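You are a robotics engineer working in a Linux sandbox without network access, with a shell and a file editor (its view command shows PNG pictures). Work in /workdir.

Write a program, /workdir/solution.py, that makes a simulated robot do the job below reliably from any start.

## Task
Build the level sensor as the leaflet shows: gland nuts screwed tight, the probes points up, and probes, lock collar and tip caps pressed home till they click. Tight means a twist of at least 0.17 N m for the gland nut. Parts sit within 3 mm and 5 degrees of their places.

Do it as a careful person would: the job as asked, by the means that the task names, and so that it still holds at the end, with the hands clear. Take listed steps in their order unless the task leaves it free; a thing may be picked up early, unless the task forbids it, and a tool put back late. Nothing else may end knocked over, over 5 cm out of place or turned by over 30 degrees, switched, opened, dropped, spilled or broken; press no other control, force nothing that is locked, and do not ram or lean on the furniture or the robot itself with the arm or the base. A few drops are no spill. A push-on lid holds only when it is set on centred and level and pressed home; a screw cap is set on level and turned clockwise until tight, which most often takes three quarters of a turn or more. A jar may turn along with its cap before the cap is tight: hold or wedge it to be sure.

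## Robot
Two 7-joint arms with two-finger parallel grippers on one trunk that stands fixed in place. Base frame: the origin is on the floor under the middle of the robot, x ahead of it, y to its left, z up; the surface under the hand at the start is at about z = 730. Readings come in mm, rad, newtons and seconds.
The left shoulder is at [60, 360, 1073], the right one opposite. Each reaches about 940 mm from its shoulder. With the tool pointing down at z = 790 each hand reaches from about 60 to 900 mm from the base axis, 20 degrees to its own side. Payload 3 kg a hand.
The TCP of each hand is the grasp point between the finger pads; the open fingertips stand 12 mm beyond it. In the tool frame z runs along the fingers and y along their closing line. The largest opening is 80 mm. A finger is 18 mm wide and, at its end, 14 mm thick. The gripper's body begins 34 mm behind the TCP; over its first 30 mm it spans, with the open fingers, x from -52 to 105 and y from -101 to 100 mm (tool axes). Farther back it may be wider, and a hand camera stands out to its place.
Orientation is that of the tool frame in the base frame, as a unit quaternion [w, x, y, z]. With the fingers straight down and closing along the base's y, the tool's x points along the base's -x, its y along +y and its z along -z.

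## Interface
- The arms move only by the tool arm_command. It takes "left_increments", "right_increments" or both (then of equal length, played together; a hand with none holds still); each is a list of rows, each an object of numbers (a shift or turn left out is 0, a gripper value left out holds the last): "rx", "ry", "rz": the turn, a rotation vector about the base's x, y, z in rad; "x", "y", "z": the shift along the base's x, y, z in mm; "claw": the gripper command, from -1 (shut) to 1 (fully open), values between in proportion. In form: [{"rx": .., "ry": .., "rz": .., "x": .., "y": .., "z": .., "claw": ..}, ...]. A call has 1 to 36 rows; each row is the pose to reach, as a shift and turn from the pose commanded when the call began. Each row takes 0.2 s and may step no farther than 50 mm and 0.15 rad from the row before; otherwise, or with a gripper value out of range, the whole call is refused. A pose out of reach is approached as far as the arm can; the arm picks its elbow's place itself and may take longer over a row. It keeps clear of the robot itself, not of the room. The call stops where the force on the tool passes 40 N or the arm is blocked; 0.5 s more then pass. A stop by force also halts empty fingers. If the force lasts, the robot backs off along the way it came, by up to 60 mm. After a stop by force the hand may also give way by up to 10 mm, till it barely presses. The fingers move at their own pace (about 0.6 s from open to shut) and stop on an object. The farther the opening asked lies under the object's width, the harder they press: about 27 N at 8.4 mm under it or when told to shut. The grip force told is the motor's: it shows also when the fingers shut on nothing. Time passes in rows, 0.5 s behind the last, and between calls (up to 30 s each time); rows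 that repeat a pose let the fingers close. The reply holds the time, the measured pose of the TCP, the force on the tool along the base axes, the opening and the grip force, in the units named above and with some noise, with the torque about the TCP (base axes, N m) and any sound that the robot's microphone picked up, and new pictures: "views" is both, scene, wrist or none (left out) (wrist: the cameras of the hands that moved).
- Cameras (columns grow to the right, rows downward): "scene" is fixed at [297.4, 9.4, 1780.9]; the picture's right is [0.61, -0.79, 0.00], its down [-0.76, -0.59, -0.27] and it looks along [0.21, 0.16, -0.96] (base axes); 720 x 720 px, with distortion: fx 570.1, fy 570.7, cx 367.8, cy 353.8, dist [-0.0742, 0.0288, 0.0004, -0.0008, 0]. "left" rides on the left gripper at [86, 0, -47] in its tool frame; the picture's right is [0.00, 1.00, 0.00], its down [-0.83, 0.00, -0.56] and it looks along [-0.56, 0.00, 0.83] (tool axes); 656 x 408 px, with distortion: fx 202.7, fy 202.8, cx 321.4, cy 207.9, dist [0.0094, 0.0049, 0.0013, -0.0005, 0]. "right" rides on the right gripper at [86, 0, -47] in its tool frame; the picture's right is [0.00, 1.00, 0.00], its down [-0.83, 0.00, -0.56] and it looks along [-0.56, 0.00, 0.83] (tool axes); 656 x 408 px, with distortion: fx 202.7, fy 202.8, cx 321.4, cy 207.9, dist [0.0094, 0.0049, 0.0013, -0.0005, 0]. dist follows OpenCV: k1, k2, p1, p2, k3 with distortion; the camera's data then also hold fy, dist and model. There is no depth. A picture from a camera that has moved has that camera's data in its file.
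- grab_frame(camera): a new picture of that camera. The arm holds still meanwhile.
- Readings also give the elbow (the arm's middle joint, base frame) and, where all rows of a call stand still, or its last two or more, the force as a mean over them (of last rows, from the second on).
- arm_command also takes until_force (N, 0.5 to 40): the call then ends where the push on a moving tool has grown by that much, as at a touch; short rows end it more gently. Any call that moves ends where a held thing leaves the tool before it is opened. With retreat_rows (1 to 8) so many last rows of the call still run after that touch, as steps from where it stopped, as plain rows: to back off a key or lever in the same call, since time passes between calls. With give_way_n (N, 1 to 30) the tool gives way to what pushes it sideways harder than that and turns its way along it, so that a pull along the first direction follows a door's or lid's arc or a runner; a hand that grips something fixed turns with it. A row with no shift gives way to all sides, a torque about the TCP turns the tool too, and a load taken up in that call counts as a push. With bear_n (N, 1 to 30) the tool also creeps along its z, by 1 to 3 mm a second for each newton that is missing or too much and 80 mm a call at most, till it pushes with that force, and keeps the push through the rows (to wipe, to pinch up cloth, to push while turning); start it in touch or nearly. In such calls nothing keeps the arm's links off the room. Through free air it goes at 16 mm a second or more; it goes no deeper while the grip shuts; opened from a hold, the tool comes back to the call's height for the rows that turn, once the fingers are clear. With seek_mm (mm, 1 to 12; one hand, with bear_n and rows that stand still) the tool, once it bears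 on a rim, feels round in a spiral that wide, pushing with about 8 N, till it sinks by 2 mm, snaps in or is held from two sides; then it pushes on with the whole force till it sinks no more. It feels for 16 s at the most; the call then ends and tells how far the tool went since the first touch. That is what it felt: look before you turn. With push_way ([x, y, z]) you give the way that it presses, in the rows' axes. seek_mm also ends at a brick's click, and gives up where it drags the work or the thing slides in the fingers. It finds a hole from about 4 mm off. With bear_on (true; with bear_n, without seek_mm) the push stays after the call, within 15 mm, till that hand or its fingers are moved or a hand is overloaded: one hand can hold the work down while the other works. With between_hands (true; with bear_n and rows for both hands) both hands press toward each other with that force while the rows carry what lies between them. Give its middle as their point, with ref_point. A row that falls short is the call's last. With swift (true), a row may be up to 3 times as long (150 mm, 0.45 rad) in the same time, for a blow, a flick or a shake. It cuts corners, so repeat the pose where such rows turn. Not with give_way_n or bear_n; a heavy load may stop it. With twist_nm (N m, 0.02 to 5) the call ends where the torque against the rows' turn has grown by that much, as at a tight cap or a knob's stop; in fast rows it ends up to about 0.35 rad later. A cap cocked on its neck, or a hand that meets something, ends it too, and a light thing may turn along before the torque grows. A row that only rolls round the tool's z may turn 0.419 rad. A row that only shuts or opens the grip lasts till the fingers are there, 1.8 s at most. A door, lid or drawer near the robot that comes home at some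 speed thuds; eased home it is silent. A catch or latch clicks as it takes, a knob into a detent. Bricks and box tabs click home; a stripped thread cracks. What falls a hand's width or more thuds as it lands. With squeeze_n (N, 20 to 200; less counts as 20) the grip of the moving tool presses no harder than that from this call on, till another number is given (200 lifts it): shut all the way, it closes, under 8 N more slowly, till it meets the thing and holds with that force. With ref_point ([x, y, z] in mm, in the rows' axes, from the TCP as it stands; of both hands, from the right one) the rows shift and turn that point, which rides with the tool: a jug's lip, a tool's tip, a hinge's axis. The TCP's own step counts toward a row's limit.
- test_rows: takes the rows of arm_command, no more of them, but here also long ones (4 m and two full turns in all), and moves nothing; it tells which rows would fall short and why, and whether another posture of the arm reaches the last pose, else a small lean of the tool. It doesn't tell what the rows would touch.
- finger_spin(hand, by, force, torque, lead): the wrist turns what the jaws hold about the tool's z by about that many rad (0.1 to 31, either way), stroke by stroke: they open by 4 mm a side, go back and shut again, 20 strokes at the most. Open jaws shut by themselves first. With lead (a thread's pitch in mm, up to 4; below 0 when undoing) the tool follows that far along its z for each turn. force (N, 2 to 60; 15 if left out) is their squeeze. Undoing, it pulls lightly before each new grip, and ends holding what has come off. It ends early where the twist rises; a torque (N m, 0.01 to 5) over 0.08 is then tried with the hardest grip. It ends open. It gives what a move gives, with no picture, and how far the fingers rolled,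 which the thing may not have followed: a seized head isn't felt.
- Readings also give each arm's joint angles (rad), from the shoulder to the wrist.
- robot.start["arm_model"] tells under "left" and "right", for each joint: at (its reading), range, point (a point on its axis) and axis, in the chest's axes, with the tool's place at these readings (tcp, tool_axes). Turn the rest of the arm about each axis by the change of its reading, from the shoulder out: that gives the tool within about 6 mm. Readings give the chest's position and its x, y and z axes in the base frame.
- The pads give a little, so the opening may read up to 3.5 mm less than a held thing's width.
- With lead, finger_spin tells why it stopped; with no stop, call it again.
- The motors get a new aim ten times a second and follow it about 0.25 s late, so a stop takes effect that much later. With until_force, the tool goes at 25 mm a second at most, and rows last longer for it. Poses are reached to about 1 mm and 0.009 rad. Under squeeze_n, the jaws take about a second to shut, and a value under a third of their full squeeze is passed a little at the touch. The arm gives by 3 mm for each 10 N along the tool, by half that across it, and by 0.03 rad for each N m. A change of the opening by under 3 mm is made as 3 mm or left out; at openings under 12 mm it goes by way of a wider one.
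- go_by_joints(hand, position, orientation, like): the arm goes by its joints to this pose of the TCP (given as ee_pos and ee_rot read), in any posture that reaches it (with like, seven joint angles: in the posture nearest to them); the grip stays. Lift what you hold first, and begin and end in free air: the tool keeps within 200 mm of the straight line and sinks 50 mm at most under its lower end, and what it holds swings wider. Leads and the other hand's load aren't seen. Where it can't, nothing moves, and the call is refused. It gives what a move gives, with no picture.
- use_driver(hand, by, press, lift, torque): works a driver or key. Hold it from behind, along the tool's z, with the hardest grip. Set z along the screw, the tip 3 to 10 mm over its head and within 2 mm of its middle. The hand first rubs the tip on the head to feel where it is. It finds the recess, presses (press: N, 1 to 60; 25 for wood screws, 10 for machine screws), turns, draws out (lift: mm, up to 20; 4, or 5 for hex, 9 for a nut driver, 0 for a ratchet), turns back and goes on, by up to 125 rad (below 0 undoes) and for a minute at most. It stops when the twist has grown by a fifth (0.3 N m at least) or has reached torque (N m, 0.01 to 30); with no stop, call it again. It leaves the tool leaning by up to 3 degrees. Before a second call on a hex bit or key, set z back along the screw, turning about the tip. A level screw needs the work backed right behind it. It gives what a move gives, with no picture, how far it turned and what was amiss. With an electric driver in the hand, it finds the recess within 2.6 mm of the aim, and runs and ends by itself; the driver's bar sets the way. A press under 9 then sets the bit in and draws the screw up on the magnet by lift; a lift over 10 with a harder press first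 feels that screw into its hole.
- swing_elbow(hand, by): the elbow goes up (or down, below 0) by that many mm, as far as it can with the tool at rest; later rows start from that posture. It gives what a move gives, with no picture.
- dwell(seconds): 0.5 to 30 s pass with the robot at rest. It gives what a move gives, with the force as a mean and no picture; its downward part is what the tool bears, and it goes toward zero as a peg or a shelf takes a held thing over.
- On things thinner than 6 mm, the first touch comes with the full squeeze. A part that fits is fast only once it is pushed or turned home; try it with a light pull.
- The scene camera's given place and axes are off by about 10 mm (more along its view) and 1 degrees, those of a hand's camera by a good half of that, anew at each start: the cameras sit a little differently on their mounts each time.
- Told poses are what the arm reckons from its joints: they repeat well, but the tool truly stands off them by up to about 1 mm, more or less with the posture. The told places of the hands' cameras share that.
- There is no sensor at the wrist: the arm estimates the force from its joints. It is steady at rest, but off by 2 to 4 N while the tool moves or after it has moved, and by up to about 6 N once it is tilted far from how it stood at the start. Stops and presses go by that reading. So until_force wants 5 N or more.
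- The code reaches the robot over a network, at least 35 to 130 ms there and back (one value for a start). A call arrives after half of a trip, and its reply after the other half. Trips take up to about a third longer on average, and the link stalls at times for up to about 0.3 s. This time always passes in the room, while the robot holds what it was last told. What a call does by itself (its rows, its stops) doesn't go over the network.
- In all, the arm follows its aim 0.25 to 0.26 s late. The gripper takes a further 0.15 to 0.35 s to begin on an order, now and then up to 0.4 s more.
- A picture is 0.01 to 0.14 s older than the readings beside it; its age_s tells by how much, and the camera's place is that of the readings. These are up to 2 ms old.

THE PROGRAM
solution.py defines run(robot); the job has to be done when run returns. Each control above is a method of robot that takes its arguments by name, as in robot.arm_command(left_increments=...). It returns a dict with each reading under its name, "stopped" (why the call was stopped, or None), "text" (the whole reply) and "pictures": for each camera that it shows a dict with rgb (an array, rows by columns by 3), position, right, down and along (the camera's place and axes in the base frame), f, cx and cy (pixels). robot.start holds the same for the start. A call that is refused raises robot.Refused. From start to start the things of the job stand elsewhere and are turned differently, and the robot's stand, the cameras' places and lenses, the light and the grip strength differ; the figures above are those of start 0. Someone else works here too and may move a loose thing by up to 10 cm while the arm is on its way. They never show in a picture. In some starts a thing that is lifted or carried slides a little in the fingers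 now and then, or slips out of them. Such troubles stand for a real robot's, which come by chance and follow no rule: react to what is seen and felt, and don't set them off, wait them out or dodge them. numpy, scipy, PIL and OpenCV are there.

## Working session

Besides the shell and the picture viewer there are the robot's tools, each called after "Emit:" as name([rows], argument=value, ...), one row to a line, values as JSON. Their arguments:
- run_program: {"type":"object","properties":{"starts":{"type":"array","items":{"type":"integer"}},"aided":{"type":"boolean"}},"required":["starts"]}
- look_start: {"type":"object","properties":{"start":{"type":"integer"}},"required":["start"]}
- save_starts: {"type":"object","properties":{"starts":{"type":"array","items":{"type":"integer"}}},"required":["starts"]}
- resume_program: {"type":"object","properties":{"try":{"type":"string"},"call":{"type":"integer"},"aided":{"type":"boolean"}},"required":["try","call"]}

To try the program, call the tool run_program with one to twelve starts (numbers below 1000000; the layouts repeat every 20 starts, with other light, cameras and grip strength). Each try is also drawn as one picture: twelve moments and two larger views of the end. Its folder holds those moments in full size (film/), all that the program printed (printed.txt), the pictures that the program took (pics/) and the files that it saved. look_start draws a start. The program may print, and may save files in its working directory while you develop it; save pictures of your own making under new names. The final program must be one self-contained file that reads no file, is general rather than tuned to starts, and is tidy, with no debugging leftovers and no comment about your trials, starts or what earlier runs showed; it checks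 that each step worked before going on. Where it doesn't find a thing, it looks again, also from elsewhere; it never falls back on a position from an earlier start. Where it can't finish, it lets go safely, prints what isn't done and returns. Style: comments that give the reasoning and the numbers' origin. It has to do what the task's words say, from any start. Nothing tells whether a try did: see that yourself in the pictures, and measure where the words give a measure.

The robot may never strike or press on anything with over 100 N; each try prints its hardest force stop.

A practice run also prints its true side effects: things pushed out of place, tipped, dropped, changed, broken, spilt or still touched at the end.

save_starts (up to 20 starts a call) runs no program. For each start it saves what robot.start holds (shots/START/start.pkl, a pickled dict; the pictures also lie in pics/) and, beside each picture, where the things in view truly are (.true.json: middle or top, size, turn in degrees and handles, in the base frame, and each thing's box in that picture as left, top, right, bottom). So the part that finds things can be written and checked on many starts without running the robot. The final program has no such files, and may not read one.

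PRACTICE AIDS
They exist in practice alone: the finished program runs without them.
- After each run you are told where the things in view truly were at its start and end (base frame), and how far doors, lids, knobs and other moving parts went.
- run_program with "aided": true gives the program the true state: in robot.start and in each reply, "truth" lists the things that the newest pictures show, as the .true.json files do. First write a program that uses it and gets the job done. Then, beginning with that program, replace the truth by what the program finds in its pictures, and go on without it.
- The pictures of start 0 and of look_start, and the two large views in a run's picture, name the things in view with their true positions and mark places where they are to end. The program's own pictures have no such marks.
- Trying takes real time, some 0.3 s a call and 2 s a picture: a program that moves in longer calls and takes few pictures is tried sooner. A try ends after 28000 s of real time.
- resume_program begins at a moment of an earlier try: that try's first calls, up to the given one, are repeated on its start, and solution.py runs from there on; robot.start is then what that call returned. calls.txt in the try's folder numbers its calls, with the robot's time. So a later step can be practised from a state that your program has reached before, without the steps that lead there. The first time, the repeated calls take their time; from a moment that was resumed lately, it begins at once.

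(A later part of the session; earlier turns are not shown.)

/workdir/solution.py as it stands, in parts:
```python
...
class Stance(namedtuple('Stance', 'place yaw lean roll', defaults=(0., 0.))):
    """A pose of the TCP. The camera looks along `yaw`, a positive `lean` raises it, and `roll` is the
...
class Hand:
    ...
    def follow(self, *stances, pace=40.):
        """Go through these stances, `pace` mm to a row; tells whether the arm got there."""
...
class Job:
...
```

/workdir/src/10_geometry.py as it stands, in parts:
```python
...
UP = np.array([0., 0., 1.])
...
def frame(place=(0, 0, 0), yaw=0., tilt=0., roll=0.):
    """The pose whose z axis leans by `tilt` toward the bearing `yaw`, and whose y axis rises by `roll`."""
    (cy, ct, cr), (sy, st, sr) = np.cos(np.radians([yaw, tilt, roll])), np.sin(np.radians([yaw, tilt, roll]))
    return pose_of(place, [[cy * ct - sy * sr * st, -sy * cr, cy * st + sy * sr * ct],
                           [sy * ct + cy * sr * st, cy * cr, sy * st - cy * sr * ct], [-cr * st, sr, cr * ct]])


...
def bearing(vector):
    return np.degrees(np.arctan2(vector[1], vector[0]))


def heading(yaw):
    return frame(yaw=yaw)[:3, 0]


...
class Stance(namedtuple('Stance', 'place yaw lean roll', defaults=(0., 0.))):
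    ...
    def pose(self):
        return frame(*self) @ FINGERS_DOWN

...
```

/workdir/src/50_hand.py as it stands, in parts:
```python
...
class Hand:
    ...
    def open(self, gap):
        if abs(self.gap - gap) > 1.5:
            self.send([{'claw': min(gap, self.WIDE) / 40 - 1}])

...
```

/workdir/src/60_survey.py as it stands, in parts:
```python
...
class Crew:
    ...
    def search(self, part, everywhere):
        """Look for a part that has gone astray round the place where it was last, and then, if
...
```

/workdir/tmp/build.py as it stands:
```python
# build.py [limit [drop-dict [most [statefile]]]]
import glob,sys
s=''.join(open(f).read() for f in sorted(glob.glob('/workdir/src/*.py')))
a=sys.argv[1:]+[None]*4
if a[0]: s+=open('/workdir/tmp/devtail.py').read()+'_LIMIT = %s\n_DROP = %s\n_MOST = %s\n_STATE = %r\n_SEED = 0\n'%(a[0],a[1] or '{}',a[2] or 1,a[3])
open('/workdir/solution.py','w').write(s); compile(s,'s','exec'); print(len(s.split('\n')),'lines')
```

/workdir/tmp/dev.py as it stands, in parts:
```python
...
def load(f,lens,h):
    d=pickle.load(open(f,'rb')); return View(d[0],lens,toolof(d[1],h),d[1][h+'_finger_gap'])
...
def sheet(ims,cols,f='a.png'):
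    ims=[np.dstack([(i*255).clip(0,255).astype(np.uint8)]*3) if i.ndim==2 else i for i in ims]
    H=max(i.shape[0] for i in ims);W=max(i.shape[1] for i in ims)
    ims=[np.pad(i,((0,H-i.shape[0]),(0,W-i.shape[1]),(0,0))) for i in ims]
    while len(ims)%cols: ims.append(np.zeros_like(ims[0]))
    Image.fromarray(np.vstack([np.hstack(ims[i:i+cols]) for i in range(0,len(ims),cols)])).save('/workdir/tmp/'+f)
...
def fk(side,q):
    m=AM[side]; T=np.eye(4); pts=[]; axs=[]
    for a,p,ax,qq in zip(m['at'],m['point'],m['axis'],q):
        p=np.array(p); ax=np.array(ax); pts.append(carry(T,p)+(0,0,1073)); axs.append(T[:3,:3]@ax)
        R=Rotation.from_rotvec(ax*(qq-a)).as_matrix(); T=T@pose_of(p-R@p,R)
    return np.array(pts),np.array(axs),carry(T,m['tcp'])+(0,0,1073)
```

```bash
cd /workdir; cat > tmp/t42.py <<'EOF'
exec(open('/workdir/tmp/dev.py').read())
import re
for f in sorted(glob.glob('/workdir/runs/01[78]*/log.txt')):
    L=open(f).read().split('\n'); name=''
    for i,l in enumerate(L):
        if '  take' in l: name=l.split('take')[1].split('[')[0]; n=0
        if 'regard' in l:
            m=re.search(r'look v\d+ (\w+) \[(.*?)\] (\S+) (\S+) q \[(.*?)\]',L[i-1]); 
            if not m or abs(float(m.group(4)))<25 or n: continue
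            n=1
            q=np.array(m.group(5).split(),float); P,A,t=fk(m.group(1),q); pl=np.array(m.group(2).split(),float)
            sh=P[0]; aside=heading(bearing(P[5]-sh)+90)
            print(f.split('/')[-2][4:],name,m.group(1),pl.round(),m.group(3),m.group(4),q,'elbow',P[3].round(),'wrist',P[5].round(),'aside %.0f'%((P[3]-sh)@aside),'SW' if 'swing' in L[i-2] else '')
EOF
python tmp/t42.py | sed 's/  */ /g; s/\. / /g; s/\.\]/]/g'
```

```text
start23 probe left [476 106 871] -89 92 [-1.7 -1.1 2.5 1.6 -0.4 1.8 -0.8] elbow [ 149 57 1157] wrist [ 405 -115 914] aside -106 
start23 tip cap right [527 106 988] -30 90 [0.3 1 0.3 1.1 1 1.9 1 ] elbow [ 348 -246 1177] wrist [ 670 -51 1066] aside -28 
start23 tip cap left [478 115 987] -105 -90 [-0.9 0.5 1 2.4 1.2 1.3 -2.5] elbow [ 233 466 1329] wrist [ 471 332 1046] aside 118 SW
start23 tip cap right [426 115 983] 120 90 [ 1.1 0.9 0.2 1.3 -1.2 2.2 -0.8] elbow [ 180 -87 1206] wrist [ 280 260 1052] aside -22 
start25 tip cap right [471 145 989] -32 -90 [ 2.1 1.1 -1.1 1.7 -0.6 1.2 2.1] elbow [ -27 -65 1183] wrist [ 219 205 1039] aside 164 SW
start25 tip cap right [577 130 991] -48 70 [ 0.8 0.9 -0.4 1.3 1.4 1.8 0.9] elbow [ 288 -171 1210] wrist [ 624 -20 1072] aside 44 
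start29 tip cap right [368 212 987] 193 90 [ 1.1 0.4 0.3 2.1 -2 1.4 -0.6] elbow [ 127 -175 1333] wrist [ 156 126 1082] aside -30 
start29 tip cap right [422 203 993] 103 -42 [ 0.2 0.4 0.8 2 0.7 0.4 -1.5] elbow [ 221 -267 1342] wrist [ 375 45 1160] aside -70 
start29 tip cap right [473 208 988] -31 90 [0.4 1 0.4 1.1 1.1 1.8 1 ] elbow [ 330 -211 1180] wrist [ 616 39 1077] aside -36 
start35 probe left [482 135 978] -89 -42 [ 0.4 -0.1 -0.1 2.5 1.1 0.8 -2.1] elbow [ 109 348 1396] wrist [ 414 251 1168] aside 3 
start35 yellow sleeve right [ 476 140 1043] 135 90 [ 1.2 0.7 -0 1.4 -1.3 1.9 -0.9] elbow [ 157 -111 1262] wrist [ 292 236 1139] aside -0 
start20 tip cap right [474 179 996] 90 -42 [ 0.8 0.3 0.1 2 1.1 0.5 -1.6] elbow [ 174 -231 1351] wrist [ 383 39 1157] aside -7 
start20 tip cap left [428 185 988] -91 90 [ 0.1 0.6 0.9 2 -1 2.3 -0.2] elbow [ 273 274 1305] wrist [ 391 -40 1100] aside 109 
start21 gland nut right [520 194 822] 134 36 [ 1.2 1 -0.3 1.3 -0.4 1.1 -1.1] elbow [ 195 -81 1177] wrist [411 192 996] aside 36 
start21 tip cap right [470 196 988] 133 90 [ 1.5 1.1 -0.6 1 -0.9 1.8 -1.1] elbow [ 129 -52 1156] wrist [ 310 288 1076] aside 47 
start21 tip cap left [521 182 982] -91 90 [-2 -0.6 2.7 1.9 -0.8 1.9 -0.7] elbow [ 192 156 1292] wrist [ 454 -15 1054] aside -56 SW
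start21 tip cap right [571 181 989] 120 -78 [-0.1 1.1 1.1 1.5 0.5 1 -1.9] elbow [ 364 -317 1183] wrist [ 572 0 1080] aside -140 
start22 tip cap right [429 174 997] 120 -54 [-0.1 0.6 1.1 2 0.7 0.7 -1.8] elbow [ 276 -308 1313] wrist [ 405 23 1144] aside -125 
start22 tip cap left [470 178 988] -90 89 [ 0.2 0.6 0.7 1.9 -1 2.3 -0.4] elbow [ 275 262 1298] wrist [ 441 -28 1092] aside 85 
start22 tip cap right [523 180 977] 150 -92 [ 0.1 1.4 1 0.9 0.5 1.7 -1.9] elbow [ 370 -259 1083] wrist [ 670 -18 1002] aside -64 
start24 gland nut right [469 131 823] 135 32 [ 0.9 0.7 0.1 1.7 -0.7 1 -0.9] elbow [ 219 -146 1262] wrist [ 387 128 1036] aside -13 
start24 probe left [518 115 908] -89 90 [-2.1 -0.9 2.8 1.6 -0.7 2 -0.6] elbow [ 233 118 1208] wrist [487 -60 968] aside -51 SW
start24 probe right [526 121 943] -30 90 [ 0.5 1.1 -0 1 1.2 2 0.9] elbow [ 340 -207 1143] wrist [ 667 -28 1020] aside -0 
start24 tip cap right [422 134 988] 119 90 [ 1.8 1.1 -0.8 1.2 -0.6 1.9 -1.1] elbow [ 48 -47 1165] wrist [ 210 295 1059] aside 82 
start24 tip cap right [479 122 993] -30 70 [0.3 0.7 0.4 1.5 0.8 1.6 0.9] elbow [ 301 -252 1266] wrist [ 578 -12 1126] aside -44 
start24 tip cap left [518 121 988] -90 89 [ 0.5 0.8 0.5 1.6 -1.1 2.3 -0.5] elbow [ 284 192 1241] wrist [ 448 -108 1048] aside 66 
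start26 probe left [373 111 931] -97 90 [-1.7 -0.6 2.7 2 -0.6 1.9 -0.5] elbow [ 126 126 1292] wrist [ 319 -89 1026] aside -60 SW
start26 probe right [372 111 892] 118 88 [ 1.3 1 -0 1.3 -0.9 2.1 -0.6] elbow [ 143 -61 1174] wrist [234 268 980] aside -0 
start27 tip cap right [467 208 981] -46 90 [0.6 0.8 0.1 1.5 1.4 1.6 0.8] elbow [ 290 -193 1234] wrist [ 549 30 1041] aside -13 
start27 tip cap left [416 207 986] -90 102 [ 0.6 0.5 0.3 2.1 -0.9 2.2 -0.3] elbow [ 228 215 1313] wrist [ 376 -19 1034] aside 37 
start27 tip cap right [361 213 986] 194 102 [-1.5 -0.5 2.9 2.1 -2 1.4 -0.4] elbow [ 64 -137 1312] wrist [ 135 128 1031] aside 30 SW
start28 gland nut left [570 199 823] -45 28 [ 0.2 0.6 0.2 1.9 -0.3 1.2 -0.2] elbow [ 297 295 1288] wrist [ 565 162 1034] aside 26 
start28 gland nut right [606 200 824] 150 26 [ 0.8 1.1 0.2 1.1 -0.7 1 -1.4] elbow [ 270 -120 1144] wrist [475 178 990] aside -20 
start28 probe left [607 188 906] -91 90 [ 0.4 0.9 0.3 1.5 -1.2 2.1 -0.6] elbow [ 324 222 1208] wrist [565 -1 993] aside 41 
start28 probe left [607 188 884] -91 90 [ 0.5 1 0.2 1.5 -1.2 2.1 -0.6] elbow [ 324 197 1176] wrist [544 -8 924] aside 30 
start30 gland nut left [417 215 822] -46 28 [ 0.6 0.3 -0.1 2.5 -0.2 0.9 -0.2] elbow [ 206 270 1351] wrist [ 392 178 1017] aside -9 
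start31 tip cap right [522 171 984] -45 90 [0.2 1 0.5 1.4 1.1 1.5 1 ] elbow [ 351 -261 1183] wrist [607 -30 993] aside -65 
start31 tip cap left [471 168 988] -90 89 [ 0.4 0.6 0.5 1.9 -1 2.2 -0.4] elbow [ 264 231 1293] wrist [ 427 -41 1062] aside 63 
start31 tip cap right [427 170 982] 105 -90 [-1.8 -0.5 2.4 2.1 2.1 1.6 -2.5] elbow [ 161 -173 1321] wrist [ 448 -52 1082] aside 84 
start32 gland nut left [421 241 822] -45 30 [-0.2 0.3 0.6 2.4 -0.4 1 -0.1] elbow [ 225 346 1355] wrist [ 442 205 1059] aside 49 
start35 tip cap left [573 144 988] 46 90 [-2.5 -1 2.2 1.5 1.5 2.5 0.6] elbow [ 334 239 1203] wrist [ 686 356 1075] aside -120 
start36 tip cap right [578 127 989] 121 -78 [ 0.1 0.8 0.6 1.5 1.1 1.3 -2.2] elbow [ 328 -286 1244] wrist [ 601 -45 1097] aside -71 
start36 tip cap right [533 121 999] 105 -42 [-0.1 0.6 0.9 1.9 0.4 0.6 -1.5] elbow [ 286 -318 1305] wrist [ 490 -31 1130] aside -104 
```

```bash
cd /workdir; cat > tmp/x_arm.py <<'EOF'

import pickle
def run(robot):
    job = Job(robot); crew = job.crew; out = []
    def snap(tag):
        r = job.link.reading
        pics = {c: robot.grab_frame(camera=c)['pictures'][c] for c in ('scene', 'left', 'right')}
        out.append((tag, {k: v for k, v in r.items() if k not in ('pictures', 'truth')}, pics))
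    L, R = crew.hands
    R.follow(Stance(R.rest, 0)); L.follow(Stance(np.array([520., 200, 1050]), 0)); snap('L')
    R.follow(Stance(np.array([430., -230, 1130]), 80, -50)); snap('Lside')
    R.follow(Stance(R.rest, 0)); L.follow(Stance(L.rest, 0)); R.follow(Stance(np.array([520., 100, 1050]), 0)); snap('R')
    L.follow(Stance(np.array([400., 430, 1130]), -80, -50)); snap('Rside')
    pickle.dump(out, open('arm.pkl', 'wb'))
EOF
python tmp/build.py; cat tmp/x_arm.py >> solution.py
```

```text
2020 lines
```

Emit:
run_program(starts=[0], aided=true)

```text
start 0: the program ran to its end; ended at 22 s after 19 calls; force stops 0; side effects: none; picture: runs/019_start0/film.png
truly, at the start (base frame, mm): sensor head middle [614.0, 273.0, 762.0], turned -13.0 degrees; flange gasket middle [491.0, 619.0, 753.0], turned -92.0 degrees; mounting plate middle [563.0, 616.0, 753.0], turned -92.0 degrees; yellow sleeve middle [645.0, -40.0, 800.0], turned -90.0 degrees; red sleeve middle [645.0, -95.0, 800.0], turned -90.0 degrees; green sleeve middle [645.0, 15.0, 800.0], turned -90.0 degrees; spacer bar middle [575.0, 35.0, 755.0], turned -90.0 degrees; gland nut middle [528.0, 70.0, 748.0], turned 132.0 degrees; ground probe middle [641.0, 699.0, 842.0], turned -92.0 degrees; tip cap middle [483.0, -65.0, 750.0], turned -90.0 degrees; gland nut middle [728.0, 63.0, 739.0], turned -113.0 degrees; ground probe middle [639.0, 649.0, 842.0], turned -92.0 degrees; tip cap middle [473.0, -143.0, 736.0], turned -89.0 degrees; gland nut middle [702.0, -39.0, 742.0], turned -87.0 degrees; ground probe middle [637.0, 599.0, 842.0], turned -92.0 degrees; tip cap middle [612.0, -118.0, 745.0], turned 35.0 degrees
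truly, at the end (base frame, mm): sensor head middle [614.0, 273.0, 762.0], turned -13.0 degrees; flange gasket middle [491.0, 619.0, 753.0], turned -92.0 degrees; mounting plate middle [563.0, 616.0, 753.0], turned -92.0 degrees; yellow sleeve middle [645.0, -40.0, 800.0], turned -90.0 degrees; red sleeve middle [645.0, -95.0, 800.0], turned -90.0 degrees; green sleeve middle [645.0, 15.0, 800.0], turned -90.0 degrees; spacer bar middle [575.0, 35.0, 755.0], turned -90.0 degrees; gland nut middle [528.0, 70.0, 748.0], turned 132.0 degrees; ground probe middle [641.0, 699.0, 842.0], turned -92.0 degrees; tip cap middle [483.0, -65.0, 750.0], turned -90.0 degrees; gland nut middle [728.0, 63.0, 739.0], turned -113.0 degrees; ground probe middle [639.0, 649.0, 842.0], turned -92.0 degrees; tip cap middle [473.0, -143.0, 736.0], turned -89.0 degrees; gland nut middle [702.0, -39.0, 742.0], turned -87.0 degrees; ground probe middle [637.0, 599.0, 842.0], turned -92.0 degrees; tip cap middle [612.0, -118.0, 745.0], turned 35.0 degrees
```

```bash
cd /workdir; cat > tmp/t43.py <<'EOF'
exec(open('/workdir/tmp/dev.py').read())
D=pickle.load(open('/workdir/runs/019_start0/arm.pkl','rb'))
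def proj(p,pts):
    R=np.array([p['right'],p['down'],p['along']]); K=np.array([[p['f'],0,p['cx']],[0,p['fy'],p['cy']],[0,0,1.]])
    c=(np.array(pts)-p['position'])@R.T
    return cv2.projectPoints(c,np.zeros(3),np.zeros(3),K,np.array(p['dist'],float))[0][:,0]
ims=[]
for (tag,r,pics),cam in zip(D,('scene','right','scene','left')):
    side='left' if tag[0]=='L' else 'right'; P,A,t=fk(side,r[side+'_joint angles']); print(tag,P[3],P[5],t,A[5])
    p=pics[cam]; s=1 if cam=='scene' else 1.5; im=cv2.resize(p['rgb'],None,fx=s,fy=s,interpolation=cv2.INTER_CUBIC)
    W,E=P[5],P[3]; a=A[5]; f=(E-W)/np.linalg.norm(E-W)
    def ln(p0,p1,c):
        q=proj(p,np.linspace(p0,p1,20))*s; cv2.polylines(im,[q.astype(np.int32)],False,c,1,cv2.LINE_AA)
    def dot(x,c): cv2.circle(im,tuple((proj(p,[x])[0]*s).astype(int)),3,c,-1)
    ln(W,E,(255,0,0)); ln(t,t+UP*270,(255,0,255))
    for k in (0,100,200):
        ln(W+k*f-150*a,W+k*f+150*a,(0,0,255))
        for d in (-150,-100,-50,0,50,100,150): dot(W+k*f+d*a,(0,255,0) if d>0 else (0,0,255))
    if cam!='scene':
        for d in (-100,-50): dot(W+UP*d,(255,255,0))
        im=np.ascontiguousarray(im[::-1,::-1])
    ims.append(im)
sheet([ims[0],ims[2]],2,'a.png'); sheet([ims[1],ims[3]],2,'b.png')
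EOF
python tmp/t43.py
```

```text
L [  88.22  340.96 1397.83] [ 436.54  225.75 1257.72] [ 520.24  198.78 1050.63] [ 0.31  0.95 -0.  ]
Lside [  87.67  341.27 1397.9 ] [ 436.46  227.47 1257.79] [ 520.59  200.48 1050.89] [ 0.3   0.95 -0.  ]
R [ 214.45 -258.59 1342.29] [ 465.13   31.44 1256.59] [ 519.5    99.87 1049.38] [-0.78  0.63  0.  ]
Rside [ 214.15 -259.1  1342.65] [ 465.36   30.46 1256.88] [ 520.47   99.29 1049.99] [-0.78  0.63  0.  ]
```

View /workdir/tmp/a.png

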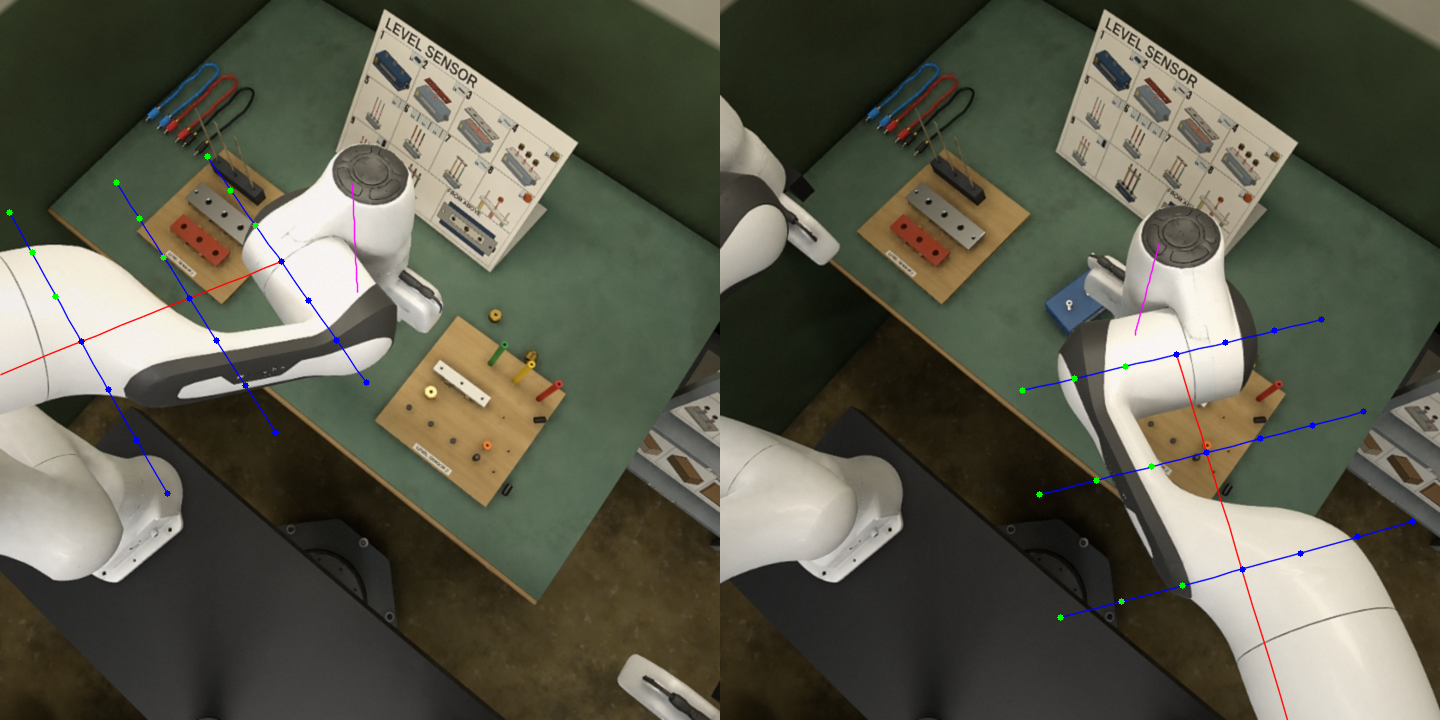

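View /workdir/tmp/b.png

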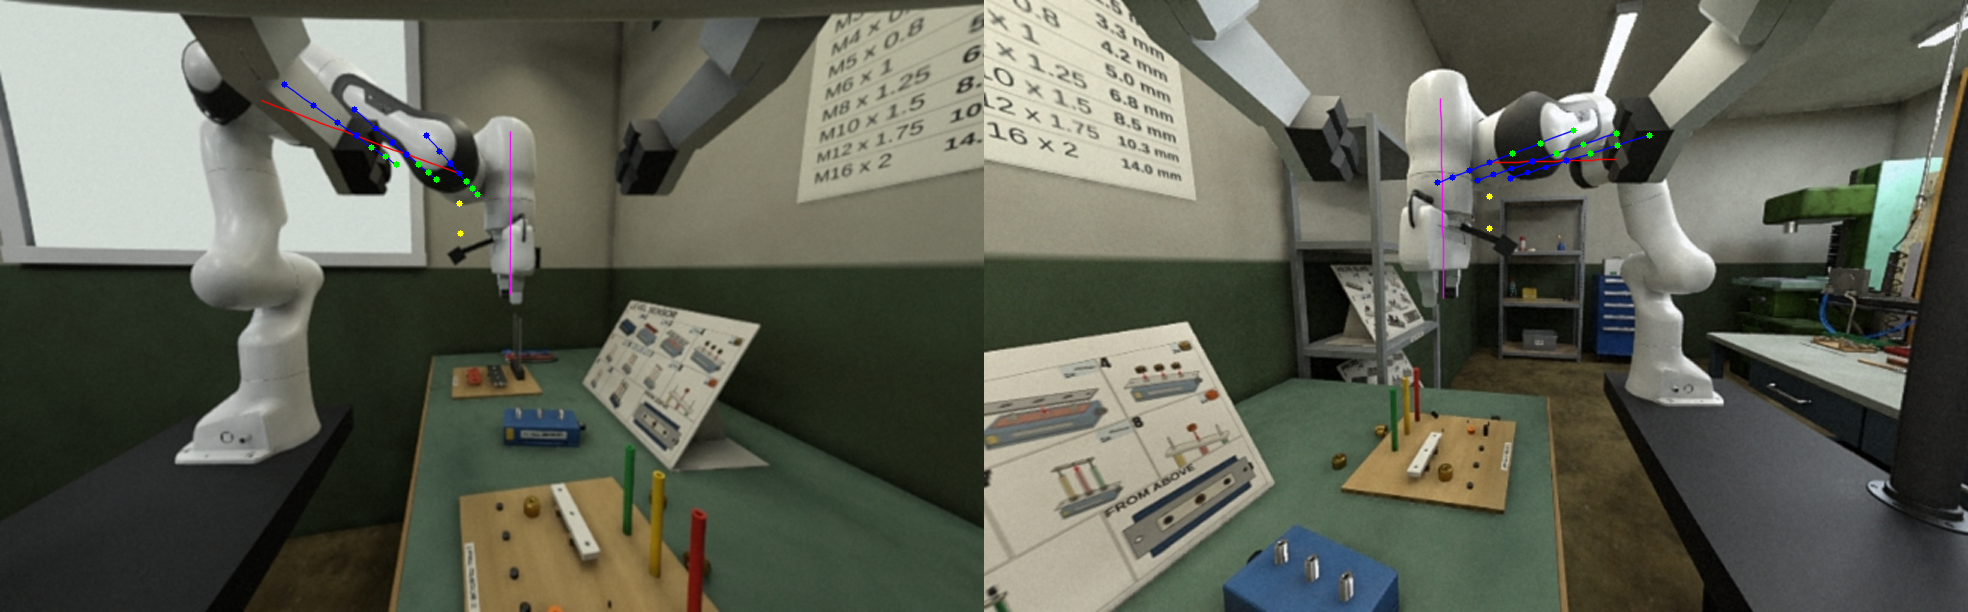

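```bash
cd /workdir; cat > tmp/t44.py <<'EOF'
exec(open('/workdir/tmp/dev.py').read())
import re
def nominal(side,st):
    sh=np.array([60,360*(1 if side=='left' else -1),1073.]); along=st.pose[:3,2]
    w=st.place-207*along-sh
    span=np.linalg.norm(w)
    u=w-(w@along)*along; u/=np.linalg.norm(u)
    for _ in range(3):
        W=w-88*u; span=np.linalg.norm(W)
        dip=np.degrees(np.arccos(W[2]/span)+np.arccos(np.clip((span**2+393**2-327**2)/(786*span),-1,1)))
        f=frame(yaw=bearing(W),tilt=dip)[:3,2]; f5=frame(yaw=bearing(W),tilt=dip+12)[:3,2]
        a=np.cross(f5,along); a/=np.linalg.norm(a)
        if IT: u=np.cross(along,a); u*=np.sign(u@(w-(w@along)*along))
    return W+sh,f,a
for IT in (0,1):
  rows=[]
  for f in sorted(glob.glob('/workdir/runs/018*/log.txt')):
    for l in open(f):
        m=re.search(r'look v\d+ (\w+) \[(.*?)\] (\S+) (\S+) q \[(.*?)\]',l)
        if not m: continue
        side=m.group(1); q=np.array(m.group(5).split(),float); P,A,t=fk(side,q); pl=np.array(m.group(2).split(),float); P+=pl-t
        st=Stance(pl,float(m.group(3)),float(m.group(4)))
        W,fw,a=nominal(side,st); s=-1 if side=='left' else 1
        if a@A[5]<0: flip=1; a=-a
        else: flip=0
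        F=(P[5]-P[3])/393
        d=[(P[5]+s*110*A[5])-(W+s*110*a),(P[5]-150*F+s*90*A[5])-(W-150*fw+s*90*a),P[5]-W]
        rows.append([abs(st.lean),pl[2],flip,*[np.hypot(*x[:2]) for x in d],*[x[2] for x in d]])
  r=np.array(rows)
  for name,sel in (('down low',(r[:,0]<8)&(r[:,1]<860)),('down high',(r[:,0]<8)&(r[:,1]>=860)),('lean<50',(r[:,0]>=8)&(r[:,0]<50)),('lean>50',r[:,0]>=50)):
    x=r[sel]; print(IT,name,len(x),'flip %.2f'%x[:,2].mean(),'horiz 50/90/99',np.percentile(x[:,3:6],(50,90,99),0).T.round().tolist(),'dz 1/10/50',np.percentile(x[:,6:],(1,10,50),0).T.round().tolist())
EOF
python tmp/t44.py
```

```text
0 down low 1207 flip 0.00 horiz 50/90/99 [[31.0, 65.0, 100.0], [38.0, 80.0, 116.0], [21.0, 43.0, 62.0]] dz 1/10/50 [[-13.0, -6.0, 0.0], [-26.0, -14.0, -3.0], [-9.0, -5.0, 1.0]]
0 down high 1454 flip 0.00 horiz 50/90/99 [[21.0, 49.0, 71.0], [29.0, 69.0, 98.0], [15.0, 33.0, 47.0]] dz 1/10/50 [[-14.0, -8.0, -0.0], [-31.0, -18.0, -5.0], [-10.0, -6.0, -1.0]]
0 lean<50 74 flip 0.00 horiz 50/90/99 [[48.0, 100.0, 102.0], [56.0, 95.0, 98.0], [29.0, 56.0, 57.0]] dz 1/10/50 [[-23.0, -7.0, 6.0], [-42.0, -15.0, 2.0], [-16.0, -5.0, 3.0]]
0 lean>50 31 flip 0.00 horiz 50/90/99 [[34.0, 55.0, 64.0], [31.0, 58.0, 80.0], [29.0, 51.0, 61.0]] dz 1/10/50 [[-1.0, 4.0, 44.0], [-19.0, -16.0, 24.0], [18.0, 26.0, 46.0]]
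1 down low 1207 flip 0.00 horiz 50/90/99 [[31.0, 65.0, 100.0], [38.0, 80.0, 116.0], [21.0, 43.0, 62.0]] dz 1/10/50 [[-13.0, -6.0, 0.0], [-26.0, -14.0, -3.0], [-9.0, -5.0, 1.0]]
1 down high 1454 flip 0.00 horiz 50/90/99 [[21.0, 49.0, 71.0], [29.0, 69.0, 98.0], [15.0, 33.0, 47.0]] dz 1/10/50 [[-14.0, -8.0, -0.0], [-31.0, -18.0, -5.0], [-10.0, -6.0, -1.0]]
1 lean<50 74 flip 0.00 horiz 50/90/99 [[41.0, 99.0, 105.0], [54.0, 97.0, 117.0], [26.0, 60.0, 71.0]] dz 1/10/50 [[-26.0, -12.0, 0.0], [-45.0, -18.0, -1.0], [-21.0, -10.0, 0.0]]
1 lean>50 31 flip 0.00 horiz 50/90/99 [[13.0, 21.0, 32.0], [29.0, 54.0, 69.0], [9.0, 25.0, 32.0]] dz 1/10/50 [[-34.0, -31.0, 1.0], [-41.0, -39.0, 3.0], [-21.0, -14.0, 0.0]]
```

```bash
cd /workdir; ls; wc -l src/*.py
```

```text
pics
runs
shots
solution.py
src
start0
tmp
     9 src/00_head.py
   120 src/10_geometry.py
   239 src/20_sight.py
   154 src/30_things.py
   298 src/40_scene.py
   288 src/50_hand.py
   238 src/60_survey.py
   110 src/65_work.py
    81 src/68_holds.py
   482 src/70_job.py
  2019 total
```

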